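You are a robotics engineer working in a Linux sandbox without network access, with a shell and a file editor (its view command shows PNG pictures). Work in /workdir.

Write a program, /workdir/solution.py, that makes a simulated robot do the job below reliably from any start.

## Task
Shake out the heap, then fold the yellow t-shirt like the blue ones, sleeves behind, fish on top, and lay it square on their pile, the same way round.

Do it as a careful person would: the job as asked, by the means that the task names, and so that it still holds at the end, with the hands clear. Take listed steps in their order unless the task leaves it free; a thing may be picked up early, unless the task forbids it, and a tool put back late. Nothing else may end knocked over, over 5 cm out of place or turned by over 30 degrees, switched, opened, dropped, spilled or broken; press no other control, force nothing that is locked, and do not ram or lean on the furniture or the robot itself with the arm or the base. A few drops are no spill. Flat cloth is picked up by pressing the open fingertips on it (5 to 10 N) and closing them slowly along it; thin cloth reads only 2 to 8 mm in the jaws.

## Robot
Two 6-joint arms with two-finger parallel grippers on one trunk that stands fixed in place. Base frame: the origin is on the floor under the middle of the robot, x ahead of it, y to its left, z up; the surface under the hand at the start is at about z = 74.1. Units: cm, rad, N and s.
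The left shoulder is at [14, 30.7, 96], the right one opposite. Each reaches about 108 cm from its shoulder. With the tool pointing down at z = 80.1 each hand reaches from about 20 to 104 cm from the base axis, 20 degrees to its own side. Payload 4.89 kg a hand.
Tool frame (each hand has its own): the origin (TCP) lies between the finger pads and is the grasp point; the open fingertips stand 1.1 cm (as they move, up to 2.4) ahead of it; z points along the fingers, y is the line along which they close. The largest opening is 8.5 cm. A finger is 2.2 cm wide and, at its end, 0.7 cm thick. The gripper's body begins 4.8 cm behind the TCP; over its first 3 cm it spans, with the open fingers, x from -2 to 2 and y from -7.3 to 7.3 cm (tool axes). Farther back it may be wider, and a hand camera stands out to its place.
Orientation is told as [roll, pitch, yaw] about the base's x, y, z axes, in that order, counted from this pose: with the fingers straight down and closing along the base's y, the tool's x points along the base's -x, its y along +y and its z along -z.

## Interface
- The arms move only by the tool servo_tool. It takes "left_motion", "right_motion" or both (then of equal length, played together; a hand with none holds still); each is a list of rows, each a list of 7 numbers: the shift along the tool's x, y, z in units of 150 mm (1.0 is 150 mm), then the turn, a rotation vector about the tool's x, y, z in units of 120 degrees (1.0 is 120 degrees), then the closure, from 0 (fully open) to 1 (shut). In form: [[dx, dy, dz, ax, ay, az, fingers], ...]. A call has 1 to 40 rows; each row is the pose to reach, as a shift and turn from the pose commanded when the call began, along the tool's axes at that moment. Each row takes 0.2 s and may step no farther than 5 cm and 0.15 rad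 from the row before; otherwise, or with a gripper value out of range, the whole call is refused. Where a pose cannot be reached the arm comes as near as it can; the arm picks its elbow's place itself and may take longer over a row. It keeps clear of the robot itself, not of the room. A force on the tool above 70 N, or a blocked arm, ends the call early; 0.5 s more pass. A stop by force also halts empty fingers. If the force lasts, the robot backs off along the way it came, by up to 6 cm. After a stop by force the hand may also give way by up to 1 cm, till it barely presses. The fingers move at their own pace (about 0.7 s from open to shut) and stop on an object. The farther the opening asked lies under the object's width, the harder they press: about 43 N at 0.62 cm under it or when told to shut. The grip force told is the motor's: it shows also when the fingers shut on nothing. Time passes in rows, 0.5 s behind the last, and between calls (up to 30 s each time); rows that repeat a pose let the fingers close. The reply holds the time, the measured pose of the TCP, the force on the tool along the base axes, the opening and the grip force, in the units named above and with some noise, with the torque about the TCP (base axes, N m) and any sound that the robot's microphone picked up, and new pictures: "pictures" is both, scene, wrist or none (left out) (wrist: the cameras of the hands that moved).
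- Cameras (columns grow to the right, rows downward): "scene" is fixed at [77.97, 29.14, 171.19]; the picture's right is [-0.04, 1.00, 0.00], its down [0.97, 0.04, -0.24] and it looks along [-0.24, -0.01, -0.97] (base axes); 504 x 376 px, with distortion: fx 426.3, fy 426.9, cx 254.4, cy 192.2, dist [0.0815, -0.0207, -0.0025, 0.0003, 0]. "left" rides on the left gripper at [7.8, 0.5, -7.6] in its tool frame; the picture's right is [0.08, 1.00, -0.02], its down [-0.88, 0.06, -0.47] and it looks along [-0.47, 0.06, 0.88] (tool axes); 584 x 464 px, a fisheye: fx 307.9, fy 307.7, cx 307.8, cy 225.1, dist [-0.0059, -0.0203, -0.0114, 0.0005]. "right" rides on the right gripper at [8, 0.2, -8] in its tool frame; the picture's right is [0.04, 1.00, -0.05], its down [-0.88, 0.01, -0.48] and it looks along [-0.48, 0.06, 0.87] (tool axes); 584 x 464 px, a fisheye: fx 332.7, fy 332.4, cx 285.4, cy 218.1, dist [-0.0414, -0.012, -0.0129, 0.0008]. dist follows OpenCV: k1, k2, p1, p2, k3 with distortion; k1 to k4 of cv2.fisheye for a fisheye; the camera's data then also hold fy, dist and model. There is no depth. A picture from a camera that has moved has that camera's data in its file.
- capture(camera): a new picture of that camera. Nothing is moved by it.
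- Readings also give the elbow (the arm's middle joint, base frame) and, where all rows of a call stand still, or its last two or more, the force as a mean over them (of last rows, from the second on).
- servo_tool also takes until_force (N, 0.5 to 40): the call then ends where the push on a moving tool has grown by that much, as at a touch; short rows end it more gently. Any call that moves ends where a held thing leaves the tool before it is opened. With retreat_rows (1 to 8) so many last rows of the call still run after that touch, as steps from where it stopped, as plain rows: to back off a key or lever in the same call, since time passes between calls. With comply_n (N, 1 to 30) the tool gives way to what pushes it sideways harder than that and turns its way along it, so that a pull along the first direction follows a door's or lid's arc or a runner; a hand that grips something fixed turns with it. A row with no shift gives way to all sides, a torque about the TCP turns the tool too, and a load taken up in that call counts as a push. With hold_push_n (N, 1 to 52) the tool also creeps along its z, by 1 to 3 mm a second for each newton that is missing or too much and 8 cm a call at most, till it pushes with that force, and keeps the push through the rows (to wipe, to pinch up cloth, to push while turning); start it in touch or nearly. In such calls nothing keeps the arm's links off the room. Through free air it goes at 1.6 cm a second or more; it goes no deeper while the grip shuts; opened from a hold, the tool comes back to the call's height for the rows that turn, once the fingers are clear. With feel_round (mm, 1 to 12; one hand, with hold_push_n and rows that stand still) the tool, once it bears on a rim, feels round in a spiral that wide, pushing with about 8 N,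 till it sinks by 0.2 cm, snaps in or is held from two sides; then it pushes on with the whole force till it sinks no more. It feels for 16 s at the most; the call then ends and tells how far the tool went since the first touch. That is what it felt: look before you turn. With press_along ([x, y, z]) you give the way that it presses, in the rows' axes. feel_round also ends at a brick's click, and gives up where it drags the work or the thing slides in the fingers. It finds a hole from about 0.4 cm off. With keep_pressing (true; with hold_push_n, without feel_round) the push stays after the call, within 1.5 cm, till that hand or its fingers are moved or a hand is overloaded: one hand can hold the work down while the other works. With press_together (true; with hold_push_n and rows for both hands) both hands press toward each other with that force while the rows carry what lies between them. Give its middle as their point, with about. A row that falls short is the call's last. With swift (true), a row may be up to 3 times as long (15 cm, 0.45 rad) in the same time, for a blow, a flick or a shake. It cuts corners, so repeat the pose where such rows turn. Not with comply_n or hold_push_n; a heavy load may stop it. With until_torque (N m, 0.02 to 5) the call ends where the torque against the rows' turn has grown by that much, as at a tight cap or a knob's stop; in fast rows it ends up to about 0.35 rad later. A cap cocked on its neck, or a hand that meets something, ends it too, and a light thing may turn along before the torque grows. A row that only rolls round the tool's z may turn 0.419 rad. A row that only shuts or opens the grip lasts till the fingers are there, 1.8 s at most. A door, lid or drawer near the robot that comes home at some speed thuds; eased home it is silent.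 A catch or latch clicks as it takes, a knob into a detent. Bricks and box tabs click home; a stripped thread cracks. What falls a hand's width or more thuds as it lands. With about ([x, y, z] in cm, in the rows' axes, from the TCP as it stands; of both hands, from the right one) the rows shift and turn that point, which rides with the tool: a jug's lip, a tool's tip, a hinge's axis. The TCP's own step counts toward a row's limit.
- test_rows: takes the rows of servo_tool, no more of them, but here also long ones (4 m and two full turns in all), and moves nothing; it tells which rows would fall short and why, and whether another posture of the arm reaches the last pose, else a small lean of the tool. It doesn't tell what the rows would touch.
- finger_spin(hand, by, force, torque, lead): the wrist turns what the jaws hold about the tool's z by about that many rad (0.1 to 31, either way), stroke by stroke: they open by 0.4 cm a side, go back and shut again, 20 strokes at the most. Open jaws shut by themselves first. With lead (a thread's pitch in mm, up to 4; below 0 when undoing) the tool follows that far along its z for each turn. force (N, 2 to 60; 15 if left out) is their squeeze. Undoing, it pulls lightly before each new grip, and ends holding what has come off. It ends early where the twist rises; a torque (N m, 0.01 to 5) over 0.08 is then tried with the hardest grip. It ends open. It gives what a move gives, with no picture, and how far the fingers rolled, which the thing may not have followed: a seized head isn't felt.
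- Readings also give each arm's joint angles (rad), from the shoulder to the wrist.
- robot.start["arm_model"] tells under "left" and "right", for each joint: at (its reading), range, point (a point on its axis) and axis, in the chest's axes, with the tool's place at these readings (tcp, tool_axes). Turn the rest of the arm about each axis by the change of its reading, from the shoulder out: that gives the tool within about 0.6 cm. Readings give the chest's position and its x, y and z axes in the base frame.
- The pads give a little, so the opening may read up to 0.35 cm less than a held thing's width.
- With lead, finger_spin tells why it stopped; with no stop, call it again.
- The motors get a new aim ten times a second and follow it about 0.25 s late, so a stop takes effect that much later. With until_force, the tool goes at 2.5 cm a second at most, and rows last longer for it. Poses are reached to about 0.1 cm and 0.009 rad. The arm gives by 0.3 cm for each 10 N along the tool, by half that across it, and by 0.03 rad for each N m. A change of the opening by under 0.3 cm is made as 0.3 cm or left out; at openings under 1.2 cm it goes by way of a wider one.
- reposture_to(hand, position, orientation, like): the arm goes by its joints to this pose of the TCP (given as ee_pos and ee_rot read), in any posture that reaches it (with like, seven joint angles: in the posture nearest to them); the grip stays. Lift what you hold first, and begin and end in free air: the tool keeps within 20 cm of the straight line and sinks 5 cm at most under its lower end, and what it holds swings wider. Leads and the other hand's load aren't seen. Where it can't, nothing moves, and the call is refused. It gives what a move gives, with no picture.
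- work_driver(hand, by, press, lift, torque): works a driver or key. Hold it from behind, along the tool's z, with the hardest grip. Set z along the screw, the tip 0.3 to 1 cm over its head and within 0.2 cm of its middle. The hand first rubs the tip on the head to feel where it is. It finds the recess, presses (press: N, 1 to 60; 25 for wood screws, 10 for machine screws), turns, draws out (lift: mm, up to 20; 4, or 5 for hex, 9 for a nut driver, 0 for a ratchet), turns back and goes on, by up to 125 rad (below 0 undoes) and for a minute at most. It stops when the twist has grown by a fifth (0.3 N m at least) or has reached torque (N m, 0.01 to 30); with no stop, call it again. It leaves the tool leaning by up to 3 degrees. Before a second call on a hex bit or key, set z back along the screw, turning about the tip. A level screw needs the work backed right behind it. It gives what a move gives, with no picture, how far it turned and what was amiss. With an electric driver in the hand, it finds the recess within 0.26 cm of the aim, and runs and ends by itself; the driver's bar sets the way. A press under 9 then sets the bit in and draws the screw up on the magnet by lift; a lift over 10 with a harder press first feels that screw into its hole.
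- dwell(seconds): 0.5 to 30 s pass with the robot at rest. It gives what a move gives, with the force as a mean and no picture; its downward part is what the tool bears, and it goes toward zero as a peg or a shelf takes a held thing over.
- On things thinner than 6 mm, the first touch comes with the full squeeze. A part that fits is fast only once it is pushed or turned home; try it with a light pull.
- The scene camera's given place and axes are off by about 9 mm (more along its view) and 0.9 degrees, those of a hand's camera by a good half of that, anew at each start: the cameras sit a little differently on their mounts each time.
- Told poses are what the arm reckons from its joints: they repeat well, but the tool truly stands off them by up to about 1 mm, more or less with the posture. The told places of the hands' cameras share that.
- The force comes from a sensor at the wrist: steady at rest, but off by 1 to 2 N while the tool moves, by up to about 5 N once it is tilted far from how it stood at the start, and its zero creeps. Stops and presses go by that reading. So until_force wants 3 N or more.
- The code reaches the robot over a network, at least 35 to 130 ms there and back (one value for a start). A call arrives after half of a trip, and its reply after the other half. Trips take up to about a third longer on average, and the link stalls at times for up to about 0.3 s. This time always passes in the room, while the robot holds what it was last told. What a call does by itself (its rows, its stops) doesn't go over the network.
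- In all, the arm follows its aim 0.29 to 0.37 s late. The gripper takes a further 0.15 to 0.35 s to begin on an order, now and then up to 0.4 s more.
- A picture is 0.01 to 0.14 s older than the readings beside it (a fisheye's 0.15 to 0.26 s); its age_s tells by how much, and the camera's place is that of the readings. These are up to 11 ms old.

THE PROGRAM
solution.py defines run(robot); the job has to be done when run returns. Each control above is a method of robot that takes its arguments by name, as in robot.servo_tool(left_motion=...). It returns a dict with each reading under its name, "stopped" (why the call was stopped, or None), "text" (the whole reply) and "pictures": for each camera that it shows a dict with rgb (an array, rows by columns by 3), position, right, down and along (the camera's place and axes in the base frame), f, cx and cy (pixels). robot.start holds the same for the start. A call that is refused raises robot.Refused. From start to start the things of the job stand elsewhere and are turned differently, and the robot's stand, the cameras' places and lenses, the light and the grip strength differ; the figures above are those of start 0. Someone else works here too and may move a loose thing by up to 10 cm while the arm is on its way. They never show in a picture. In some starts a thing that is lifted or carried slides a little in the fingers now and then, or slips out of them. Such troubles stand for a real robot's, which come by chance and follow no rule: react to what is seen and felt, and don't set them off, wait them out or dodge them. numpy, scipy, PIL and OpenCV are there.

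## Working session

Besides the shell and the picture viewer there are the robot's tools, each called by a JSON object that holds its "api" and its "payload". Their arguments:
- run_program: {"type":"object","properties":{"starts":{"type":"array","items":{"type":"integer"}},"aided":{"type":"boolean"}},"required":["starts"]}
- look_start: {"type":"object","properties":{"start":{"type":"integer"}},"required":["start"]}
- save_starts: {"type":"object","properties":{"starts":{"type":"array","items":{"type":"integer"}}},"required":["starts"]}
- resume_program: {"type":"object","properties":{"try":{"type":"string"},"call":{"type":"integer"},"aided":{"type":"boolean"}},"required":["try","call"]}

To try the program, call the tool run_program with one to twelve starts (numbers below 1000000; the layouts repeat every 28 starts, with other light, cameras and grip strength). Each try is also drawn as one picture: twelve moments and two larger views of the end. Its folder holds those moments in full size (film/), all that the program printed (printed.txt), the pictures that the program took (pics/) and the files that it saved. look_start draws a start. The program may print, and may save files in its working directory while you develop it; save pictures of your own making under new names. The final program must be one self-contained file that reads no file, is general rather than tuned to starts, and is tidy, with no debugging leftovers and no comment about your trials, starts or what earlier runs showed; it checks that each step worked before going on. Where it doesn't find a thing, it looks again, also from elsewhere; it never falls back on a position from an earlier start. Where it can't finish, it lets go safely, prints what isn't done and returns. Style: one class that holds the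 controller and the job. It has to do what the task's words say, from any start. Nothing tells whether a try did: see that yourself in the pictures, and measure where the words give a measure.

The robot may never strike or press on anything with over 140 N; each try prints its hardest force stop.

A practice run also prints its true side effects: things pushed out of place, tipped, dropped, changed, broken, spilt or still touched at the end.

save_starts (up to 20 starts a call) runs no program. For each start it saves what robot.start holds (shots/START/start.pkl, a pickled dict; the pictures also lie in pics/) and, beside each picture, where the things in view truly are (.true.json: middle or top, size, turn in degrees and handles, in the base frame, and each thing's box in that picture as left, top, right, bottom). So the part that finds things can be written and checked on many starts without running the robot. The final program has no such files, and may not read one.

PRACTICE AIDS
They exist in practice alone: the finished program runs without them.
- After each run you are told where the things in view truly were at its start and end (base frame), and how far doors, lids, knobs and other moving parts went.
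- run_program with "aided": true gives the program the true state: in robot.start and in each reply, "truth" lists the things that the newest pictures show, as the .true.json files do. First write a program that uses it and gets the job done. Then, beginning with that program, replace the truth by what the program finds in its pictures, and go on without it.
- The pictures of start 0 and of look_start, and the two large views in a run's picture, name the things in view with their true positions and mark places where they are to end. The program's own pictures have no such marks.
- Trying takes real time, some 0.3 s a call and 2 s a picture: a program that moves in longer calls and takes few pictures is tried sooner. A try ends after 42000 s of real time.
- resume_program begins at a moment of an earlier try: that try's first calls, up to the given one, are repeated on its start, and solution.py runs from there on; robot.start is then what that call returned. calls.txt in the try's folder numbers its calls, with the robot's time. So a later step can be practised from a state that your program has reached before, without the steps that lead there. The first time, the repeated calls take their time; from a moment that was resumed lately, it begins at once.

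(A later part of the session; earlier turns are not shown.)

```bash
cd /workdir; cat src/d_air.py src/e_flat.py
```

```text
    # ---------------------------------------------------------------- shaking out

    def hanging_spot(self):
        """A spot well over the table that both hands reach, as far from the pile as they can."""
        offset = self.pile_border() + 15.0
        while distance(self.spot(24.0, offset), self.base[RIGHT][:2]) > 87.0:
            offset -= 1.0
        return self.spot(24.0, offset)

    def side_pose(self, hand, place, swerve, back=0.0, closure=0.0):
        """The hand nearly level, pointing at the place from so far back."""
        yaw = bearing(self.outward(hand, self.hanging_spot())) + swerve
        tilt = (1.2 if hand == LEFT else 1.33) - 0.008 * back
        return np.array([*(place[:2] - back * heading(yaw)), place[2], yaw, *(tilt * heading(yaw)), closure])

    def silhouette(self, picture):
        """The hanging shirt in a picture: its mask, and its shading within the mask."""
        tints = self.tints(picture)
        yellow = ndimage.binary_closing(ndimage.binary_opening(self.is_yellow(tints), iterations=2), iterations=2)
        mask = ndimage.binary_fill_holes(self.largest(yellow))
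        shading = np.clip(tints[..., 2] - np.median(tints[..., 2][mask]), -0.7, 0.7) if mask.any() else 0.0
        return cv2.GaussianBlur(np.dstack([mask, 1.5 * shading * mask]).astype(np.float32), (0, 0), 1.5)

    def sample(self, picture, image, points):
        column, row, _ = self.project(picture, points.reshape(len(points), -1, 3))
        values = cv2.remap(image, column.astype(np.float32), row.astype(np.float32), cv2.INTER_LINEAR)
        return values.reshape(*points.shape[:-1], -1)

    def low_ends(self, picture, silhouette, top):
        """The lowest ends of the hanging shirt, put on the upright plane through top that faces the camera."""
        across = np.array([*left_of(unit((top - picture["position"])[:2])), 0.0])
        drops = np.arange(12.0, min(58.0, top[2] - self.table - 12), CELL)
        plane = top + np.arange(-20, 20, CELL)[:, None, None] * across - drops[None, :, None] * UP
        mask = self.sample(picture, silhouette, plane)[..., 0] > 0.5
        lowest = ndimage.gaussian_filter1d((mask * np.arange(len(drops))).max(1).astype(float), 2.0)
        ends = (lowest == ndimage.maximum_filter1d(lowest, 21)) & (lowest > max(lowest.max() - 1.5 / CELL, 0))
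        return [plane[column, np.flatnonzero(mask[column])[-1]] for column in np.flatnonzero(ends & mask.any(1))]

    def lowest_tip(self, pictures, top):
        """Where to take the hanging shirt's lowest end. Its range is that at which the pictures agree on it."""
        silhouettes = [self.silhouette(picture) for picture in pictures]
        camera = np.array(pictures[1]["position"])
        found = []
        for end in self.low_ends(pictures[1], silhouettes[1], top):
            ray = unit(end - camera)
            aside, above = np.meshgrid(np.arange(-3.6, 3.7, CELL), np.arange(-1.4, 4.1, CELL))
            patch = aside[..., None] * unit([*left_of(ray[:2]), 0.0]) + above[..., None] * UP
            weight = np.exp(-(aside ** 2 + (above - 1) ** 2) / 10)
            scales = 1 + np.arange(-16, 16, 0.4) / distance(end, camera)
            points = camera + scales[:, None, None, None] * (end + patch - camera)
            looks = [self.sample(picture, image, points) for picture, image in zip(pictures, silhouettes)]
            cost = sum(np.sqrt((np.square(look - looks[1]).sum(-1) * weight).sum((1, 2)) / weight.sum())
                       for look in looks)
            best = np.argmin(cost)
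            held = (looks[1][best, ..., 0] > 0.5) & (above < 2.0) & (np.abs(aside) < 2.6)
            tip = points[best][held].mean(0) + UP * (1.7 - above[held].mean())
            found.append((cost[best] + 0.1 * tip[2], tip))
        return min(found, key=lambda entry: entry[0])[1] if found else None

    def take_lowest(self, hand, holder):
        """The free hand looks at the hanging shirt from three sides and takes its lowest end."""
        swerves = list(LOOKING_SWERVES[hand])
        eye = np.array([*self.hanging_spot(), self.pose(hand)[2]])
        for attempt in range(2):
            top = self.pose(holder)[:3]
            pictures = []
            for swerve in swerves:
                if pictures or attempt:
                    self.move({hand: [self.side_pose(hand, eye, swerve, 24.0)] * 2}, pace=6.0, swift=True)
                pictures.append(self.picture(hand))
                ends = self.low_ends(pictures[-1], self.silhouette(pictures[-1]), top)
                if ends:
                    eye = eye + UP * (min(end[2] for end in ends) - pictures[-1]["position"][2])
                    eye[2] = max(eye[2], self.table + 20.0)
                if not self.holds(holder):
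                    return False
            swerves.reverse()
            tip = self.lowest_tip(pictures, top)
            if tip is None or tip[2] < self.table + 17.0:
                continue
            easiest = -0.6 if hand == LEFT else 0.0
            inward = 0.5 * np.sin(bearing(top - tip) - bearing(self.outward(hand, top)) - easiest)
            self.note("tip", hand, tip.round(1), inward)
            for swerve, deep in ((easiest + inward, 0.4), (easiest - 0.6 * np.sign(inward), 1.0)):
                way = [self.side_pose(hand, tip, swerve, back, 0.15) for back in (11.0, 1.5, -deep)]
                way += [self.moved(way[-1], rise=0.12 * (row % 2), closure=1.0) for row in range(1, 7)]
                if self.carry({hand: way}):
                    return self.holds(holder)
                self.move({hand: self.side_pose(hand, tip, swerve, 14.0)})
        return False

    def hanging_pose(self, hand, height=72.0, back=0.0):
        """The hand holding the shirt up over the hanging spot."""
        spot = self.hanging_spot()
        toward = self.outward(hand, spot)
        if hand == LEFT:
            return self.over(spot + back * self.side, height, -0.7, 0.7 * heading(bearing(toward) - 0.03 * back), 1.0)
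        lean = (1.05 - 0.02 * back) * toward
        return self.over(spot - (2.0 + back) * toward, height - 2.0, bearing(toward), lean, 1.0)

    def watching_pose(self, hand, height):
        place = np.array([*self.hanging_spot(), self.table + height])
        return self.side_pose(hand, place, LOOKING_SWERVES[hand][0], 24.0)

    def hand_over(self, giver, taker):
        """Raises the end that the taker holds, and lets the shirt hang from it alone."""
        ways = {giver: self.hanging_pose(giver, 55.0, 16.0), taker: self.hanging_pose(taker, 57.0, 5.0)}
        if not self.move(ways) or not self.holds(taker):
            return False
        opened = [self.moved(self.hanging_pose(giver, 55.0, back), closure=0.0)
                  for back in (16.2, 16.4, 16.6, 17.0, 26.0)]
        waiting = [self.hanging_pose(taker, height, 5.0) for height in (57.2, 57.4, 57.6, 58.0, 64.0)]
        self.move({giver: opened + [self.watching_pose(giver, 29.0)] * 2,
                   taker: waiting + [self.hanging_pose(taker)] * 2})
        return self.holds(taker)

    def hang_by_two_ends(self):
        """From a hold of the left hand, the hands in turn take the lowest end, until they hold two far corners."""
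        holder, taker = LEFT, RIGHT
        self.move({LEFT: [self.moved(self.pose(LEFT), rise=22.0), self.hanging_pose(LEFT)],
                   RIGHT: [self.watching_pose(RIGHT, 35.0)] * 2})
        for turn in range(4):
            if turn and not self.hand_over(taker, holder):
                return None
            if not self.holds(holder) or not self.take_lowest(taker, holder):
                return None
            span = distance(self.pose(LEFT)[:3], self.pose(RIGHT)[:3])
            self.note("span", span)
            if span > (2.1, 2.1, 2.0, 0.0)[turn] * self.pile["length"]:
                break
            holder, taker = taker, holder
        return span

    def shake(self):
        strokes = [(-3.0, 5.0), (0.0, -6.0), (-3.0, 5.0), (0.0, -6.0), (-3.0, 5.0), (0.0, 0.0)]
        return self.carry({hand: [self.moved(self.pose(hand), by * self.ahead, rise) for by, rise in strokes]
                           for hand in HANDS}, pace=14.0, swift=True)

    def lay_away(self, span):
        """Shakes the shirt between the hands and lays it down with its free edge toward the robot."""
        offset = self.pile_border() + 5.0 + span / 2
        stations = ((14.0, 46.0), (3.0, 37.0), (7.0, 31.5), (34.0, 6.0), (37.0, 4.0))
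        ways = {hand: [self.over(self.spot(depth, offset + SIDE[hand] * span / 2), height,
                                 bearing(self.ahead) - 1.4 * SIDE[hand], closure=1.0) for depth, height in stations]
                for hand in HANDS}
        for pose in ways[RIGHT]:
            while not self.is_clear(self.within_reach(RIGHT, pose)[0]):
                pose[2] += 0.5
        if not (self.carry({hand: ways[hand][0] for hand in HANDS}) and self.shake()
                and self.carry({hand: ways[hand][1:] for hand in HANDS})):
            return self.put_down()
        self.let_go({LEFT: unit(self.ahead + self.side), RIGHT: -self.side}, gap=5.0)
        return self.spot(24.0, offset)

    def take_heap(self, heap):
        """The left hand takes the top of the heap."""
        spot = self.find_cloth(heap["centre"], 4.0)["centre"]
        for height in (6.2, 4.2, 2.7):
            pose = self.over(spot, self.ground(spot, 4.0) + height, closure=0.35)
            self.move({LEFT: self.moved(pose, rise=12.0)})
            shutting = [self.moved(pose, rise=rise, closure=1.0) for rise in (0.15, 0.3, 0.45, 0.6, 0.75, 4.0)]
            if self.carry({LEFT: [pose, *shutting]}):
                return True
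        return False

    def take_edge(self, cloth, spots):
        """The left hand takes the cloth's edge at the first of these spots that it can get at."""
        for spot in spots:
            spot = min(cloth["outline"], key=lambda point: distance(point, spot))
            inward = unit(cloth["spots"][np.linalg.norm(cloth["spots"] - spot, axis=1) < 4.0].mean(0) - spot)
            grip = self.plan_grip(LEFT, spot + 2.5 * inward, inward, 4.0, (-0.8, 0.8))
            if grip:
                return self.pinch({LEFT: grip})
        return False

    @staticmethod
    def corners(cloth, direction):
        """The sharp corners of the cloth's outline, beginning with the one farthest in this direction."""
        points = cloth["outline"] @ [1, 1j]
        turns = np.angle((points - np.roll(points, 8)) / (np.roll(points, -8) - points))
        sharp = (turns == ndimage.maximum_filter1d(turns, 25, mode="wrap")) & (turns >= min(0.85, turns.max()))
        return sorted(cloth["outline"][sharp], key=lambda corner: -corner @ direction)

    def shake_out(self, cloth, direction):
        """Lifts the shirt, shakes it between two far corners and lays it down; tells where it then lies.

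        The left hand begins at the corner in this direction, or with no direction at the top of the heap.
        """
        if not (self.take_heap(cloth) if direction is None else self.take_edge(cloth, self.corners(cloth, direction))):
            self.put_down()
            return cloth["centre"]
        span = self.hang_by_two_ends()
        return self.lay_away(span + 2.2) if span else self.put_down()

    # ---------------------------------------------------------------- laying flat

    def folding_place(self):
        """The frame in which the open shirt lies clear of all else, collar toward the robot, in reach of both hands."""
        scale = self.pile["length"] / FOLDED_LENGTH
        outline = resampled(both_sides(HALF_SHIRT), 2.0)
        finger_room = 1.5 * (np.abs(outline[:, 0]) > CUFF[0] - 1)
        handled = ((LEFT, [13.7, 7.0], 88.0), (RIGHT, [-14.0, -6.0], 98.0), (RIGHT, [-6.0, 37.0], 95.0))
        obstacles = cKDTree(self.obstacles)
        found = []
        for angle in np.pi - np.arange(0.0, 0.71, 0.05):
            for depth in (2.5, 3.5, 4.5, 6.0, 8.0, 10.0):
                for offset in self.pile_border() + np.arange(8.0, 36.0):
                    frame = np.array([*self.spot(0.0, offset), angle, scale])
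                    frame[:2] += self.ahead * (depth - self.depth(placed(frame, outline)).min())
                    spots = placed(frame, outline)
                    room = min((self.off_pile(spots) - finger_room).min(), obstacles.query(spots)[0].min() - 5.0)
                    stretch = sum(max(0.0, distance(placed(frame, point), self.base[hand][:2]) - easy) ** 2
                                  for hand, point, easy in handled)
                    wrist_room = distance(placed(frame, [-10.0, 38.0]), self.base[LEFT][:2])
                    crowding = 200 * max(0.0, 2.5 - room) + 2 * np.square(
                        np.maximum([7.0 - room, 6.0 - depth, 46.0 - wrist_room], 0.0)).sum()
                    found.append((stretch + crowding + 20 * (np.pi - angle) ** 2, frame))
        return min(found, key=lambda entry: entry[0])[1]

    def draw_near(self, cloth, spot):
        """The left hand drags the cloth by its edge at this spot a little toward the right arm."""
        way = -self.outward(RIGHT, spot)
        room = [by for by in np.arange(1.0, 7.1)
                if self.off_pile(spot + by * way) > 3 and self.depth(spot + by * way) > 1]
        if room and self.take_edge(cloth, [spot]):
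            pose = self.moved(self.pose(LEFT), (room[-1] + 1.0) * way, -0.5)
            self.carry({LEFT: pose}, pace=2.0)
            self.let_go({LEFT: way})
        self.put_down()

    def lay_by_shoulders(self, cloth, frame):
        """Takes both shoulders, shakes the shirt and lays it open at the folding place; tells where it then lies."""
        goal = self.folding_place()
        up = heading(frame[2])
        roots = {}
        for hand in HANDS:
            shoulder = SHOULDER * [SIDE[hand], 1]
            roots[hand] = placed(frame, shoulder + [0.0, self.edge(cloth, frame, shoulder, [0, 1]) - 2.6])
        grips = {hand: self.plan_grip(hand, roots[hand], -up, 4.0, (-1.4, 1.4), bearing(SIDE[hand] * left_of(up)))
                 for hand in HANDS}
        self.note("grips", grips)
        if not grips[RIGHT]:
            self.draw_near(cloth, roots[RIGHT] + 4.0 * up)
            return cloth["centre"]
        if not self.pinch(grips):
            self.put_down()
            return cloth["centre"]
        half = (distance(roots[LEFT], roots[RIGHT]) + 1.2) / 2 / goal[3]

        def station(hand, y, height):
            yaw = grips[hand]["yaw"] + wrapped(goal[2] - frame[2])
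            pose = self.tips_over(placed(goal, [half * SIDE[hand], y]), height * goal[3], yaw)
            for _ in range(3):
                lean = self.within_reach(hand, pose)[0][4:6]
                pose = self.tips_over(placed(goal, [half * SIDE[hand], y]), height * goal[3], yaw, lean)
            while not self.is_clear(pose):
                pose[2] += 0.3
            return pose

        first = -8.0
        while first < 6.0 and min(self.within_reach(hand, station(hand, first, 39.0))[1] for hand in HANDS) < -0.05:
            first += 1.0
        stations = [(first, 39.0), (first + 3.0, 35.0), (20.0, 25.0), (21.5, 16.5), (34.0, 3.5), (36.5, 1.0)]
        self.note("first", first, goal)
        if not (self.carry({hand: station(hand, 16.0, 47.0) for hand in HANDS}) and self.shake()
                and self.carry({hand: [station(hand, *place) for place in stations] for hand in HANDS})):
            return self.put_down()
        self.let_go({hand: heading(goal[2]) for hand in HANDS})
        return placed(goal, NAPE / 2)

    def flaw(self, cloth, frame):
        """By how much the worst corner of the open shirt is turned in or out of place."""
        corners = np.array([SLEEVE_TIP, HEM_CORNER])
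        return cKDTree(cloth["outline"]).query(placed(frame, [*corners, *corners * [-1, 1]]))[0].max()

    def first_corner(self, cloth, top_misfit, shakes):
        """Toward which corner the next shake begins; None for the top of the heap.

        Where the shoulders show, that is the left hand's far corner, or the other one to turn the shirt onto its
        face. Where they don't, the far corners were badly chosen, and it is a near one.
        """
        if cloth["area"] < 390 or self.ground(cloth["centre"], 4.0) or shakes % 8 == 7:
            return None
        if top_misfit < (1.0 if shakes % 2 else 0.7):
            return 0.8 * self.ahead + (-1 if self.shows_fish(cloth) else 1) * self.side
        return -2.2 * self.ahead + (1 if shakes % 3 == 1 else -1) * self.side

    def spread_out(self, near):
        """Shakes the shirt out until it lies open and face down at the folding place; gives it and its frame."""
        lays = shakes = 0
        while self.patience_spent() < 1.3:
            cloth = self.find_cloth(near)
            pile = self.pile_in(cloth["picture"], self.pile["centre"], 30.0, self.pile["height"])
            if pile and pile["width"] > self.pile["width"] - 1 and distance(pile["fish"], self.pile["fish"]) > 3.0:
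                self.locate_pile()
            body, body_misfit = self.find_body(cloth)
            top, top_misfit = self.find_top(cloth)
            flaw = self.flaw(cloth, body)
            if body_misfit < 1.1:
                frame = body if flaw < (5.0 if lays < 2 else 3.3) else None
            else:
                frame = top if top_misfit < 0.7 and lays < 2 else None
            self.note("LOOK", shakes, lays, "body", round(body_misfit, 2), "top", round(top_misfit, 2), "flaw", round(flaw, 1), "area", round(cloth["area"]), "fish", self.shows_fish(cloth))
            if frame is None or lays == 4 or heading(frame[2]) @ self.ahead > 0 or self.shows_fish(cloth):
                near = self.shake_out(cloth, self.first_corner(cloth, top_misfit, shakes))
                lays, shakes = 0, shakes + 1
            elif (lays and body_misfit < 0.55 + 0.15 * lays and flaw < 3.3
                  and cloth["area"] > 0.94 * OPEN_AREA * (self.pile["length"] / FOLDED_LENGTH) ** 2):
                return cloth, body
            else:
                near = self.lay_by_shoulders(cloth, frame)
                lays, shakes = lays + 1, 0
        raise RuntimeError("the yellow t-shirt could not be laid open")
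```

```bash
cd /workdir; cat src/f_fold.py src/z_run.py; cat dev/x3.py; cat dev/final.sh dev/mk.sh dev/ed.py
```

```text
    # ---------------------------------------------------------------- folding and stacking

    def turn_in(self, frame, root, goal, gap, height):
        """The left hand takes the shirt's side edge at the root and turns it over onto the back, up to the goal."""
        inward = np.sign(root[0]) * left_of(heading(frame[2]))
        grip = self.plan_grip(LEFT, placed(frame, root), inward, gap, (-1.0, 1.0))
        if self.pinch({LEFT: grip}):
            way = [self.tips_over(placed(frame, root + (goal - root) * (1 - np.cos(angle)) / 2),
                                  height + (1.2 + 0.14 * distance(root, goal)) * np.sin(angle), grip["yaw"],
                                  grip["lean"] - 0.16 * angle * inward) for angle in (0.8, 1.4, 2.0, 2.6, np.pi)]
            if self.carry({LEFT: way}):
                self.let_go({LEFT: inward}, gap=2.5, stroke=3.5)
        self.put_down()

    def fold_flank(self, cloth, frame, side, crease):
        """Turns the lower part of a side over the crease."""
        y = 7.0
        x = self.edge(cloth, frame, [0.0, y], [side, 0]) - 2.0
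        self.turn_in(frame, np.array([side * x, y]), np.array([side * (2 * (crease - 1.1) - x), y]), 3.2, 1.2)

    def fold_sleeve(self, cloth, frame, side, crease):
        """Turns a sleeve over the crease, so that the edge of its shoulder stays taut."""
        x, y = max((self.edge(cloth, frame, [0.0, y], [side, 0]), y) for y in np.arange(27.0, 33.0))
        root, top = np.array([x - 2.8, y]), np.array([crease - 0.2, (COLLAR[1] + SHOULDER[1]) / 2])
        goal = top - min(distance(root, top), 14.6) * heading(0.58)
        self.note("sleeve", root, goal)
        self.turn_in(frame, root * [side, 1], goal * [side, 1], 4.0, 1.55 + 0.25 * side)

    def fold_sides(self, cloth, frame):
        """Folds both sides with their sleeves onto the back, which leaves a strip as wide as the pile."""
        half = self.pile["width"] / 2 / frame[3]
        for side in (-1, 1):
            for fold, y in ((self.fold_flank, 4.0), (self.fold_sleeve, 30.0)):
                for attempt in range(3):
                    if self.edge(cloth, frame, [0.0, y], [side, 0]) < half + 2.2:
                        break
                    if attempt == 2:
                        return
                    fold(cloth, frame, side, half)
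                    cloth = self.find_cloth(placed(frame, NAPE / 2))
                    self.note("EDGES", [[round(float(self.edge(cloth, frame, [0, y], [s, 0])), 1) for y in range(2, 40, 5)] for s in (-1, 1)])

    def is_strip(self, cloth, frame):
        widths = [frame[3] * sum(self.edge(cloth, frame, [0.0, y], [side, 0]) for side in (-1, 1))
                  for y in range(5, 38, 4)]
        return self.pile["width"] - 4.0 < min(widths) and max(widths) < self.pile["width"] + 2.2

    def take_shoulders(self, cloth, frame):
        """Both hands take the strip by its shoulders, with the folded sides. Gives its length, or None."""
        def middle(y):
            return (self.edge(cloth, frame, [0.0, y], [1, 0]) - self.edge(cloth, frame, [0.0, y], [-1, 0])) / 2

        stations = np.arange(4.0, 38.0, 3.0)
        line = np.poly1d(np.polyfit(stations, [middle(y) for y in stations], 1))
        ends = np.percentile(unplaced(frame, cloth["spots"])[:, 1], [1.0, 99.9])
        hem, top = placed(frame, np.column_stack([line(ends), ends]))
        up = unit(top - hem)
        grips = {}
        for hand, hold in HOLDS.items():
            splay = SIDE[hand] * left_of(up)
            grips[hand] = self.plan_grip(hand, top - hold * up - 5.4 * splay, -up, hold + 0.8, (-0.4, 0.4),
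                                         bearing(splay), splay)
        self.note("grips", grips)
        if not grips[RIGHT]:
            self.draw_near(cloth, top - 4.0 * up + 9.0 * left_of(up))
        return distance(top, hem) if self.pinch(grips) else None

    def follow_pile(self, picture):
        """Corrects the pile's place if the picture shows its fish elsewhere; tells whether it did."""
        spots, tints, _ = self.top_view(picture, self.pile["fish"], 17.0, self.pile["height"] - LOFT - 0.7)
        fish = self.largest(self.is_red(tints))
        rim = ndimage.binary_dilation(fish, iterations=6) & ~ndimage.binary_dilation(fish, iterations=3)
        if fish.sum() < 0.7 * self.pile["print"] or self.is_blue(tints)[rim].mean() < 0.6:
            return False
        shift = spots[fish].mean(0) - self.pile["fish"]
        self.note("follow", shift)
        if np.linalg.norm(shift) < 1.8:
            return False
        self.pile.update({key: self.pile[key] + shift for key in ("centre", "fish", "outline")})
        return True

    def hem_offset(self, pictures):
        """How far the hem of the strip that hangs over the pile has swung to the right."""
        usual = 0.36 * self.pile["width"]
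        reaches = {}
        for hand, picture in pictures.items():
            spots, tints, seen = self.top_view(picture, self.pile["centre"], 25.0, self.pile["height"] + 2.0)
            across = SIDE[hand] * self.on_pile(spots)[..., 0] * self.largest(self.is_yellow(tints))
            cut_off = ndimage.binary_dilation(~seen, iterations=3).flat[np.argmax(across)]
            reaches[hand] = np.clip(across.max(), usual if cut_off else 3.0, usual + 1.0)
            self.note("reach", hand, across.max(), cut_off)
        return reaches[RIGHT] - reaches[LEFT]

    def drape(self, strip_length):
        """Lays the lower half of the held strip on the pile, and folds the upper half back over it, face up.

        A station tells how far along and how high the fingertips are, and how upright the cloth is at them. While it
        hangs, the fingers tip toward the shirt's back, which helps the sleeves to stay on it.
        """
        poses = {hand: self.pose(hand) for hand in HANDS}
        tips = {hand: (pose[:3] + self.fingertips(0.0) * self.axes(pose)[:, 2])[:2] for hand, pose in poses.items()}
        half = distance(tips[LEFT], tips[RIGHT]) / 2 + 0.4
        length, hold = self.pile["length"], np.mean([*HOLDS.values()])
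        hang, upper, lower = strip_length - hold, length - hold, strip_length - length
        lead = 0.0  # how much more the left hand draws the strip, and the right one less, for it to hang plumb

        def ways(origin, along, ground, stations):
            left = left_of(along)
            turn = wrapped(bearing(left) - bearing(tips[LEFT] - tips[RIGHT]))
            return {hand: [self.tips_over(origin + (by + side * lead * (1 - upright)) * along + side * half * left,
                                          ground + height + side * lead * upright, poses[hand][3] + turn,
                                          0.3 * min(upright / 0.7, 1.0) * along - side * (SPLAY - 0.1) * left)
                           for by, height, upright in stations] for hand, side in SIDE.items()}

        def over_pile(*stations):
            along = self.pile["along"]
            return self.carry(ways(self.pile["centre"] - length / 2 * along, along, self.pile["height"], stations))

        lift = ((-1.0, 9.0, 0.7), (1.0, 24.0, 1.0), (10.0, hang + 8.0, 1.0))
        if not self.carry(ways((tips[LEFT] + tips[RIGHT]) / 2, left_of(unit(tips[RIGHT] - tips[LEFT])), 0.0, lift)):
            return False
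        for _ in range(3):
            if not over_pile((lower - 5.5, hang + 3.5, 1.0), (lower - 5.5, hang + 2.5, 1.0)):
                return False
            pictures = {hand: self.picture(hand) for hand in HANDS}
            offset = self.hem_offset(pictures)
            lead = np.clip(lead + offset * half / hang, -0.7, 0.7)
            self.note("plumb", offset, lead)
            if not self.follow_pile(pictures[LEFT]) and abs(offset) < 0.7:
                break
        if not over_pile((lower - 7.6, hang, 1.0), (lower - 16.0, hang - 6.0, 1.0), (-6.0, upper + 6.7, 1.0),
                         (-6.0, upper + 4.7, 1.0), (-2.0, upper - 0.3, 0.7), (0.33 * upper, 0.53 * upper, 0.35),
                         (upper - 3.5, 4.6, 0.12), (upper + 0.4, 3.0, 0.0)):
            return False
        self.release_collar()
        return True

    def release_collar(self):
        """Opens the hands, draws the shirt's front taut and strokes its collar down, too briefly to drag it."""
        stroke = ((0.2, 0.6), (0.0, 0.8), (-0.3, 0.8), (-0.5, -1.0), (0.5, -1.0), (1.5, -1.0), (1.8, 0.7), (3.5, 0.4),
                  (5.5, -0.7), (7.5, -1.0), (8.0, 12.0))
        self.move({hand: [self.moved(self.pose(hand), by * self.pile["along"], rise, 0.65) for by, rise in stroke]
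                   for hand in HANDS})

    def relief(self):
        """Spots on the folded shirt and their heights over the pile: those at which close pictures agree on its knit."""
        pile, along = self.pile, self.pile["along"]
        axes = np.array([left_of(along), along])
        pictures = [self.look_from(LEFT, self.viewpoint(LEFT, pile["centre"] + shift @ axes, 21.0, bearing(along)))
                    for shift in np.array([[0.0, -1.0], [0.0, -8.0], [7.0, -1.0], [-7.0, -1.0]])]
        shades = [np.log(picture["rgb"][..., :2].mean(2, dtype=np.float32) + 5) for picture in pictures]
        steps = np.arange(-14.0, 14.0, 0.1)
        spots = pile["centre"] + np.stack(np.meshgrid(steps, steps), -1) @ axes

        def blurred(image, sigma):
            return cv2.GaussianBlur(image, (0, 0), sigma)

        def disagreement(height):
            plane = np.dstack([spots, np.full(spots.shape[:2], self.table + pile["height"] + height)])
            views = np.dstack([self.sample(picture, shade, plane) for picture, shade in zip(pictures, shades)])
            knit = blurred(views, 0.7) - blurred(views, 4)
            return blurred(np.var(knit / np.sqrt(blurred(knit ** 2, 3) + 1e-5), axis=2), 5)[::2, ::2]

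        heights = np.arange(0.0, 6.0, 0.1)
        best = heights[np.argmin([disagreement(height) for height in heights], axis=0)]
        return spots[::2, ::2], blurred(ndimage.median_filter(best, 5), 2)

    def lies_square(self):
        """Whether the yellow shirt covers the pile edge to edge, with nothing sticking out and its fish on top.

        While there is time to do better, it has to keep well within the measures of a neat fold.
        """
        leeway = min(self.patience_spent(), 1.0) ** 2
        cloth = self.find_cloth(self.pile["centre"], self.pile["height"] + 1.6)
        first, low, high, last = np.percentile(self.on_pile(cloth["spots"]), [0, 10, 90, 100], axis=0)
        overhang = np.array([-first, last]) - [self.pile["width"] / 2, self.pile["length"] / 2]
        sticking_out = np.array([low - first, last - high]) - (high - low) / 8
        bare = cKDTree(cloth["outline"]).query(cloth["blue"])[0].max(initial=0.0)
        self.note("STACKED", overhang.round(1).tolist(), sticking_out.round(1).tolist(), "fill", round(cloth["area"] / np.prod(last - first), 2), "bare", round(bare, 1), "fish", round(len(cloth["fish"]) / self.pile["print"], 2), (cloth["fish"].mean(0) - self.pile["fish"]).round(1), self.robot.truth)
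        allowed = np.array([[0.85, 0.85], [0.85, 1.4]]) + 0.6 * leeway  # the last is the collar, over the shoulders
        return (np.abs([*overhang, overhang.sum(0)]).max() < 1.7 + 0.7 * leeway and (sticking_out < allowed).all()
                and cloth["area"] > (0.88 - 0.05 * leeway) * np.prod(last - first) and bare < 4.0
                and len(cloth["fish"]) > 0.55 * self.pile["print"]
                and distance(cloth["fish"].mean(0), self.pile["fish"]) < 3.5)

    def fold_and_stack(self, cloth, frame):
        """Folds the open shirt onto the pile; tells whether it got there."""
        self.fold_sides(cloth, frame)
        for _ in range(3):
            self.locate_pile()
            cloth = self.find_cloth(placed(frame, NAPE / 2), 1.0)
            if not self.is_strip(cloth, frame):
                break
            length = self.take_shoulders(cloth, frame)
            if length:
                return self.drape(length)
            self.put_down()
        return False

    def run(self):
        try:
            self.survey()
            near = self.spot(28.0, self.pile_border() + 20.0)
            while self.patience_spent() < 1.0:
                if self.fold_and_stack(*self.spread_out(near)) and self.lies_square():
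                    print("The yellow t-shirt lies folded on the pile.")
                    return
                self.put_down()
            print("Not done: the yellow t-shirt does not lie neatly folded on the pile.")
        except (RuntimeError, self.robot.Refused) as trouble:
            if self.pile:
                self.put_down()
            print(f"Not done: the yellow t-shirt is not folded and stacked, as {trouble}.")


def run(robot):
    ShirtFolder(robot).run()
_CAP=9500
class Dev(ShirtFolder):
    def judge(s,w):
        cl=s.find_cloth(s.pile['centre'],s.pile['height']+1.6); t=s.robot.truth
        spots,H=s.relief(); inner=(cKDTree(cl['spots']).query(spots)[0]<.3)&(cKDTree(cl['outline']).query(spots)[0]>1.4)&(s.on_pile(spots)[...,1]<7.5)
        sl=np.hypot(*np.gradient(H,.2))[inner]
        s.note('ERR',w,'top',round(t['top_z']-s.table-s.pile['height'],1),'H',np.percentile(H[inner],[5,50,95,100]).round(1),'sd %.2f slope %.2f >30 %.2f'%(H[inner].std(),sl.mean(),(sl>.577).mean()))
        return spots,H*inner
    def dev(s):
        import zlib; k=zlib.crc32(s.robot.start['pictures']['left']['rgb'].tobytes())
        s.survey(); near=s.spot(28.0,s.pile_border()+20.0); n=0
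        while n<2:
            HOLDS.update(({LEFT:6.0,RIGHT:4.4},{LEFT:5.7,RIGHT:3.9})[(k+n)%2])
            if s.fold_and_stack(*s.spread_out(near)):
                n+=1; s.note('VARIANT',HOLDS[RIGHT],s.lies_square()); spots,H=s.judge('laid')
                if H.max()>0:
                    way=[]
                    for _ in range(4):
                        q=spots[np.unravel_index(np.argmax(H),H.shape)]; H=H*(np.linalg.norm(spots-q,axis=2)>3.5)
                        way+=[s.tips_over(q,s.pile['height']+z,bearing(s.pile['along']),gap=2.0) for z in (7.0,1.3,1.2,7.0)]
                    s.move({LEFT:way}); s.judge('patted')
            s.put_down()
#!/bin/bash
cd /workdir; cat src/[a-z]_*.py | grep -v '^ *self\.note(' > solution.py; python3 -m py_compile solution.py; python3 -m pyflakes solution.py 2>/dev/null; awk 'length>120' solution.py; grep -n "note\|truth\|\.P\[" solution.py; wc -l solution.py; date
#!/bin/bash
# mk.sh dev/xN.py [run call]
cd /workdir; cat src/[a-y]_*.py dev/harness.py $1 > solution.py
if [ -n "$2" ]; then python3 -c "
import pickle,base64
print('_STATE=',base64.b64encode(pickle.dumps(pickle.load(open('runs/$2/states.pkl','rb'))[$3])))" >> solution.py; fi
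python3 -m py_compile solution.py; date
def sub(p,a,b):
    p='/workdir/src/'+p if '/' not in p else p
    s=open(p).read(); assert s.count(a)==1,(p,a,s.count(a)); open(p,'w').write(s.replace(a,b))
def between(p,a,b,new):
    p='/workdir/src/'+p if '/' not in p else p
    s=open(p).read(); i=s.index(a); k=s.index(b,i) if b else len(s); open(p,'w').write(s[:i]+new+s[k:])
```

```bash
cd /workdir; sed -n 1,125p src/b_survey.py; cat dev/harness.py; cat dev/fake.py dev/t10.py
```

```text
    # ---------------------------------------------------------------- the table and the pile

    def survey(self):
        """Finds the table's colour, near edge and height, and the pile."""
        spots = {LEFT: self.base[LEFT][:2] + [54.0, 0.0], RIGHT: self.base[RIGHT][:2] + [52.0, 38.0]}
        self.move({hand: [self.viewpoint(hand, spots[hand], 42.0)] * 3 for hand in HANDS})
        pictures = {hand: self.picture(hand) for hand in HANDS}
        for hand in HANDS:
            self.white[hand] = self.table_colour(pictures[hand], spots[hand] + [8.0, 8.0])
        self.find_edge(pictures.values())
        self.move({RIGHT: self.rest_pose()})
        self.table = self.touch(self.bare_spot(pictures[LEFT]), 5.5)
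        self.find_edge(pictures.values())
        self.yellow = {hand: self.shirt_colour(pictures[hand]) for hand in HANDS}
        self.note("yellow", self.yellow)
        for picture in (pictures[RIGHT], pictures[LEFT], None):
            self.pile = self.pile_in(picture or self.picture(RIGHT), self.spot(30.0, 45.0), 45.0, 4.0)
            if self.pile:
                break
        else:
            raise RuntimeError("the pile of blue t-shirts was not found")
        self.locate_pile()
        self.pile["height"] = self.touch(self.pile["centre"], 8.5) - self.table + LOFT / 2
        self.note("touch", self.pile["height"])
        self.calibrate()
        self.locate_pile()
        self.find_obstacles()

    def table_colour(self, picture, middle):
        steps = np.arange(-18.0, 18.0)
        points = np.stack(np.meshgrid(middle[0] + steps, middle[1] + steps, [self.table]), -1).reshape(-1, 3)
        column, row, seen = self.project(picture, points)
        colours = picture["rgb"][row[seen].astype(int), column[seen].astype(int)].astype(float)
        palest = colours.min(1)
        pale = colours[palest >= np.percentile(palest, 60)]
        unclipped = pale[pale.max(1) < 252]
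        return np.median(unclipped if len(unclipped) > 40 else pale, axis=0)

    def shirt_colour(self, picture):
        """The tints of the yellowest patch on the table."""
        spots, tints, _ = self.top_view(picture, self.spot(30.0, 60.0), 45.0, 2.0, 0.5)
        on_table = (self.depth(spots) > 2) & (tints[..., 2] > -1.3)
        yellowness = ndimage.median_filter((tints[..., 1] - np.abs(tints[..., 0])) * on_table, 11)
        labels, _ = ndimage.label(yellowness > 0.65 * yellowness.max())
        patch = labels == labels.flat[np.argmax(yellowness)]
        return np.median(tints[patch], axis=0)[:3] if yellowness.max() > 0.2 else YELLOW

    def find_edge(self, pictures):
        """The table's near edge is the line with the clearest step from dark floor to pale top."""
        slants = np.radians(np.arange(-30, 30.1, 0.5))
        depths = np.arange(20.0, 66.0, 0.25)
        score = 0
        for picture in pictures:
            paleness = np.log(cv2.GaussianBlur(picture["rgb"].min(2).astype(np.float32), (0, 0), 1) + 10)
            y = picture["position"][1] + np.arange(-30.0, 30.0)
            x = depths[None, :, None] - np.tan(slants)[:, None, None] * (y - 25.0)
            column, row, seen = self.project(picture, np.stack(np.broadcast_arrays(x, y, self.table), -1))
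            level = ndimage.map_coordinates(paleness, [row, column], order=1)
            score = score + (np.clip(level[:, 4:] - level[:, :-4], -0.4, 0.4) * (seen[:, 4:] & seen[:, :-4])).sum(2)
        slant, depth = np.unravel_index(np.argmax(score), score.shape)
        self.ahead = heading(slants[slant])
        self.side = left_of(self.ahead)
        on_edge = np.array([depths[depth + 2], 25.0])
        self.origin = on_edge + self.side * ((self.base[RIGHT][:2] - on_edge) @ self.side)

    def bare_spot(self, picture):
        spots, tints, seen = self.top_view(picture, self.spot(20.0, self.offset(self.base[LEFT][:2])), 32.0, 0.0, 0.5)
        bare = seen & (np.abs(tints[..., :2]).max(2) < 0.2) & (tints[..., 2] > -0.7) & (self.depth(spots) > 0)
        room = ndimage.distance_transform_edt(np.pad(ndimage.binary_closing(bare), 1))[1:-1, 1:-1]
        return spots[np.unravel_index(np.argmax(room), room.shape)]

    def touch(self, spot, height):
        """Lowers the left fingertips from this height until they touch, and tells at which z they did."""
        low = self.within_reach(LEFT, self.over(spot, height, closure=0.5))[0]
        self.move({LEFT: [self.moved(low, rise=14.0), low]})
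        self.move({LEFT: self.moved(low, rise=-5.9)}, pace=0.15, until_force=5)
        if not self.reading["stopped"]:
            raise RuntimeError("the height of the table or the pile could not be felt")
        felt = self.pose(LEFT)[2] - self.fingertips(self.gap(LEFT)) - 0.05
        self.move({LEFT: self.moved(self.pose(LEFT), rise=20.0)})
        return felt

    def pile_in(self, picture, middle, half, height):
        """The top blue shirt as the picture shows it, or None."""
        spots, tints, _ = self.top_view(picture, middle, half, height - LOFT - 0.7)
        blue = ndimage.binary_opening(self.is_blue(tints) & (tints[..., 2] > -1.3), iterations=2)
        shirt = ndimage.binary_fill_holes(self.largest(blue & (self.depth(spots) > -3)))
        fish = self.largest(self.is_red(tints) & shirt)
        if shirt.sum() * CELL ** 2 < 200 or fish.sum() * CELL ** 2 < 10:
            return None
        centre, _, angle = cv2.minAreaRect(spots[shirt].astype(np.float32))
        along = max((heading(np.radians(angle + quarter)) for quarter in (0, 90)),
                    key=lambda direction: np.ptp(spots[shirt] @ direction))
        redness = np.clip(tints[..., 0], 0, 0.5) * ndimage.binary_dilation(fish, iterations=4)
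        return dict(centre=np.array(centre), along=along * np.sign(along @ self.ahead), height=height,
                    length=np.ptp(spots[shirt] @ along), width=np.ptp(spots[shirt] @ left_of(along)),
                    fish=np.tensordot(redness, spots, 2) / redness.sum(), print=fish.sum(),
                    outline=self.outline_of(shirt, spots))

    def calibrate(self):
        """Sights the pile's fish from several sides, to learn how the left camera really sits."""
        face = self.pile["height"] - LOFT
        for _ in range(3):
            sightings = []
            for yaw, height in ((0.0, 36.0), (-1.6, 30.0), (-1.6, 17.0), (0.0, 17.0), (1.6, 17.0), (1.6, 30.0)):
                picture = self.look_from(LEFT, self.viewpoint(LEFT, self.pile["fish"], height, yaw))
                spots, tints, _ = self.top_view(picture, self.pile["fish"], 18.0, face, 0.1)
                fish = ndimage.binary_dilation(self.largest(self.is_red(tints)), iterations=8)
                rim = ndimage.binary_dilation(fish, iterations=8) & ~fish
                if fish.sum() > 1500 and self.is_blue(tints)[rim].mean() > 0.85:
                    redness = np.clip(tints[..., 0], 0, 0.5) * fish
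                    self.pile["fish"] = np.tensordot(redness, spots, 2) / redness.sum()
                    place = np.array([*self.pile["fish"], self.table + face])
                    sightings.append((picture, np.array(self.project(picture, place)[:2])))
            if len(sightings) < 3:
                continue

            def misfit(guess):
                errors = [np.array(self.project(picture, np.append(guess[:2], place[2]), guess[2:])[:2]) - pixel
                          for picture, pixel in sightings]
                return np.concatenate([*errors, 0.4 * guess[2:] / [0.4, 0.4, 0.8, 0.006, 0.006, 0.006]])

            fit = optimize.least_squares(misfit, [*place[:2], *np.zeros(6)], x_scale=[1] * 5 + [0.02] * 3)
            self.note("calib", len(sightings), fit.x.round(3).tolist(), np.abs(fit.fun).max())
            if np.abs(fit.fun).max() < 3.0:


# ================= development harness =================
import time as _time, pickle as _pickle, traceback as _tb
class _Proxy:
    def __init__(s,robot):
        s.r=robot; s.start=robot.start; s.Refused=robot.Refused; s.n=0; s.t0=_time.time(); s.f=open('log.txt','w'); s.truth=None; s.pics=0; s.job=None; s.blue=None; s.states={}; s.take(robot.start)
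    def note(s,*a): print(*a,file=s.f,flush=True)
    def take(s,rep):
        s.truth=None
        for t in rep.get('truth') or []:
            if 'yellow' in t['name']: s.truth=t
            elif 'blue' in t['name'] and (s.blue is None or t['centre'][2]>s.blue['centre'][2]-.5): s.blue=t
    def __getattr__(s,name):
        fn=getattr(s.r,name)
        def call(**kw):
            who='<'.join([f.name for f in _tb.extract_stack()[::-1] if f.name not in('call','move','carry','picture','look_from')][:2])
            if _time.time()-s.t0>globals().get('_CAP',4200): raise TimeoutError('cap')
            rep=fn(**kw); s.n+=1
            if name=='capture':
                s.take(rep); s.pics+=1; t=s.truth
                s.note(f"[{s.n}] pic#{s.pics} {kw['camera']} {who}",t and (t['own_corners'],t['neck'],t['lies_open']))
            elif 'left_ee_pos' in rep:
                s.note(f"[{s.n}] {who} rows={max([len(v) for v in kw.values() if isinstance(v,list)]+[0])} t={rep['time']} real={_time.time()-s.t0:.0f}",*[f"| {h[0]} {np.round(rep[h+'_ee_pos'],1).tolist()} Fz {rep[h+'_ft_force'][2]} gap {rep[h+'_finger_gap']}" for h in HANDS if h+'_motion' in kw],'STOP '+rep['stopped'] if rep['stopped'] else '')
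                extra=[l for l in rep['text'].split('\n') if not l.startswith(('time','left_','right_','chest','left joints','right joints','stopped','stops so','pictures','truth'))]
                if extra: s.note('    TEXT',extra)
            if s.job is not None:
                s.states[s.n]=_pickle.loads(_pickle.dumps(dict({k:v for k,v in s.job.__dict__.items() if k not in('robot','reading','note')},_truth=s.truth,_blue=s.blue,_pic=s.pics if name=='capture' else None,_reading={k:v for k,v in s.job.reading.items() if k!='pictures'})))
            return rep
        return call
def run(robot):
    p=_Proxy(robot)
    if '_STATE' in globals():
        import base64; job=Dev.__new__(Dev); job.__dict__.update({k:v for k,v in _pickle.loads(base64.b64decode(_STATE)).items() if k[0]!='_'}); job.robot=p; job.reading=robot.start
    else: job=Dev(p)
    job.note=p.note; p.job=job
    try: job.dev()
    except Exception: p.note(_tb.format_exc()); print('EXC',_tb.format_exc()[-200:])
    _pickle.dump(p.states,open('states.pkl','wb'))
# kinematic stand-in: checks row limits and reach of a program offline
import sys,pickle,json; sys.path.insert(0,'/workdir/dev')
import numpy as np
from base import Arm,Rot,rpy,R0
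def S_(v,h): return np.array([v[1],-v[0]])/np.hypot(*v[:2])*(1 if h=='left' else -1)
class Fake:
    class Refused(Exception): pass
    def __init__(s,n,quiet=False):
        s.start=pickle.load(open(f'/workdir/shots/{n}/start.pkl','rb')); s.things=json.load(open(f'/workdir/shots/{n}/pics/000_scene.true.json'))['things']
        s.st=dict(s.start); s.arm={h:Arm(s.start['arm_model'][h],np.array([0,0,96.])) for h in('left','right')}; s.q={h:s.arm[h].at for h in s.arm}
        s.zt=s.things[1]['centre'][2]-3.1; s.n=n; s.warn=[]
    def links(s,h):
        p,R,P,A=s.arm[h].fk(s.q[h]); c=p-24.2*R[:,2]
        o=13.8*A[1]*np.sign((P[2]-P[0])@A[1]) if 0 else 13.8*np.array([*S_(P[2]-P[0],h),0]); B=np.array([*P[0][:2],96.]); seg=[(B,B+1.15*o,6.5),(B+o,P[2]+o,5.5),(P[2],P[2]+1.15*o,6.5),(P[2],P[3],4.5),(P[3],P[4],5),(P[4],c,5),(c,p-9*R[:,2],4.5),(p-9*R[:,2],p,2),(p+R@[9,0,-9],p+R@[9,0,-9.1],3),(p+R@[-9,0,-16],p+R@[-9,0,-16.1],3),(p+R@[0,5,-6],p+R@[0,-5,-6],2)]
        return np.array([[*(a+f*(b-a)),r] for a,b,r in seg for f in np.linspace(0,1,8)])
    def servo_tool(s,left_motion=None,right_motion=None,swift=False,until_force=None,**k):
        import traceback
        who='<'.join([f.name for f in traceback.extract_stack()[::-1] if f.name not in('servo_tool','call','move','carry','look_from')][:2])
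        s.st=dict(s.st,stopped=None,text=''); M={h:m for h,m in(('left',left_motion),('right',right_motion)) if m}
        S={h:(np.array(s.st[h+'_ee_pos']),rpy(*s.st[h+'_ee_rot'])) for h in M}; prev=dict(S); f=3 if swift else 1; W={}
        n=len(next(iter(M.values()))); assert n<=40 and all(len(m)==n for m in M.values())
        for i in range(n):
            for h,m in M.items():
                r=np.array(m[i]); p=S[h][0]+S[h][1]@r[:3]*15; R=S[h][1]@Rot.from_rotvec(r[3:6]*np.radians(120)).as_matrix()
                if np.linalg.norm(p-prev[h][0])>5*f or Rot.from_matrix(prev[h][1].T@R).magnitude()>.15*f or not 0<=r[6]<=1: raise s.Refused(f'{who} {h} row {i}')
                prev[h]=(p,R); q,e=s.arm[h].ik(p,R,s.q[h])
                if e>.3: W[h+' short']=max(W.get(h+' short',0),round(e,1))
                if np.abs(q-s.q[h]).max()>.45*(1.5 if swift else 1): W[h+' jump']=max(W.get(h+' jump',0),round(np.abs(q-s.q[h]).max(),2))
                if abs(np.sin(q[4]))<.2: W[h+' sing']=round(q[4],2)
                if q[2]>2.7: W[h+' tight']=round(q[2],2)
                s.q[h]=q; s.st[h+'_ee_pos']=list(p); s.st[h+'_ee_rot']=list(Rot.from_matrix(R@R0).as_euler('xyz')); s.st[h+'_finger_gap']=max(.2,8.5*(1-r[6]))
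                if until_force and p[2]<s.zt+2.3: s.st['stopped']='touch'; return s.st
            a,b=s.links('left'),s.links('right'); d=(np.linalg.norm(a[:,None,:3]-b[None,:,:3],axis=2)-a[:,None,3]-b[None,:,3]); e=d[:24].min(); d=d[24:].min()
            if e<6: W['shoulder']=min(W.get('shoulder',9),round(e,1))
            if d<2: W['near']=min(W.get('near',9),round(d,1))
        s.st['time']=round(s.st['time']+n*.2+.6,1)
        if W: s.warn.append((who,{k:float(v) for k,v in W.items()}))
        return s.st
    def capture(s,camera): return dict(pictures={camera:s.start['pictures'][camera]})
def setup(mod,n):
    f=Fake(n); j=mod.ShirtFolder(f); j.note=lambda *a:None; j.table=f.zt
    o,a=pickle.load(open('/workdir/dev/edges.pkl','rb'))[n]; j.origin=o; j.ahead=mod.heading(a); j.side=mod.left_of(j.ahead)
    t=f.things[1]; j.pile=dict(centre=np.array(t['centre'][:2]),fish=np.array(t['centre'][:2]),along=mod.heading(np.radians(t['yaw']+90)),height=4.2,length=22.2,width=18.5)
    j.white={h:np.full(3,200.) for h in mod.HANDS}
    return f,j
from off import *
from fake import setup
import time
np.set_printoptions(precision=2,suppress=True)
def cloth(frame,poly):
    from scipy import ndimage
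    o=S.resampled(S.placed(frame,np.vstack([poly,poly[:1]])),.4)
    if cv2.contourArea(o.astype('f4'),True)>0:o=o[::-1]
    g=np.stack(np.meshgrid(np.arange(0,130,.5),np.arange(-60,110,.5),indexing='ij'),-1); m=np.zeros(g.shape[:2],'u1')
    cv2.fillPoly(m,[np.round((o[:,::-1]-[-60,0])/.5).astype('i4')],1); sp=g[m>0]
    return dict(outline=o,spots=sp,centre=sp.mean(0),area=len(sp)/4,fish=np.zeros((0,2)))
for n in map(int,sys.argv[1:]) if sys.argv[1:] else range(28):
    f,j=setup(S,n); j.follow_pile=lambda p:False; j.hem_offset=lambda p:1.0; j.picture=lambda h:None; j.middle=[(20.,25.),(21.5,16.5)]; notes=[]; j.note=lambda *a:notes.append(a)
    b=[t for t in f.things if 'basket' in t['name']]
    if b:
        b=b[0]; e=S.heading(np.radians(b['yaw'])); j.obstacles=np.array([np.array(b['centre'][:2])+u*b['size'][0]/2*e+v*b['size'][1]/2*S.left_of(e) for u in(-1,0,1) for v in(-1,0,1)])
    t=time.time(); g=j.folding_place(); dt=time.time()-t
    G=g; c=cloth(g,S.both_sides(S.HALF_SHIRT))
    print(n,'vm %.0f'%j.pile_border(),'ahead %.2f'%S.bearing(j.ahead),'along %.2f'%S.bearing(j.pile['along']),'goal',g,'off %.1f'%j.off_pile(c['outline']).min(),'depth %.0f..%.0f'%(j.depth(c['outline']).min(),j.depth(c['outline']).max()),'%.1fs'%dt)
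    j.move({'right':j.rest_pose(),'left':j.viewpoint('left',c['centre'],44,0)})
    r=[]
    j.lay_by_shoulders(c,g); r.append([a[1] for a in notes if a[0]=='first'])
    j.move({'right':j.rest_pose(),'left':j.viewpoint('left',c['centre'],44,0)})
    for side in(-1,1):
        for fn in(j.fold_flank,j.fold_sleeve): fn(c,g,side,9.2); j.move({'left':j.viewpoint('left',c['centre'],44,0)})
    c2=cloth(g,np.array([[-9,0],[-9,41],[9,41],[9,0.]]))
    hang=j.take_shoulders(c2,g); r.append(hang and j.drape(hang)); j.move({'right':j.rest_pose(),'left':j.viewpoint('left',j.pile['centre'],44,0)})
    print('    ',r,f.warn); print('    ',[[g and (round(float(S.wrapped(S.bearing(g['sweep'])-G[2],np.pi)),1),round(float(np.linalg.norm(g['lean'])),2)) for g in a[-1].values()] for a in notes if a[0]=='grips'][:3])
```

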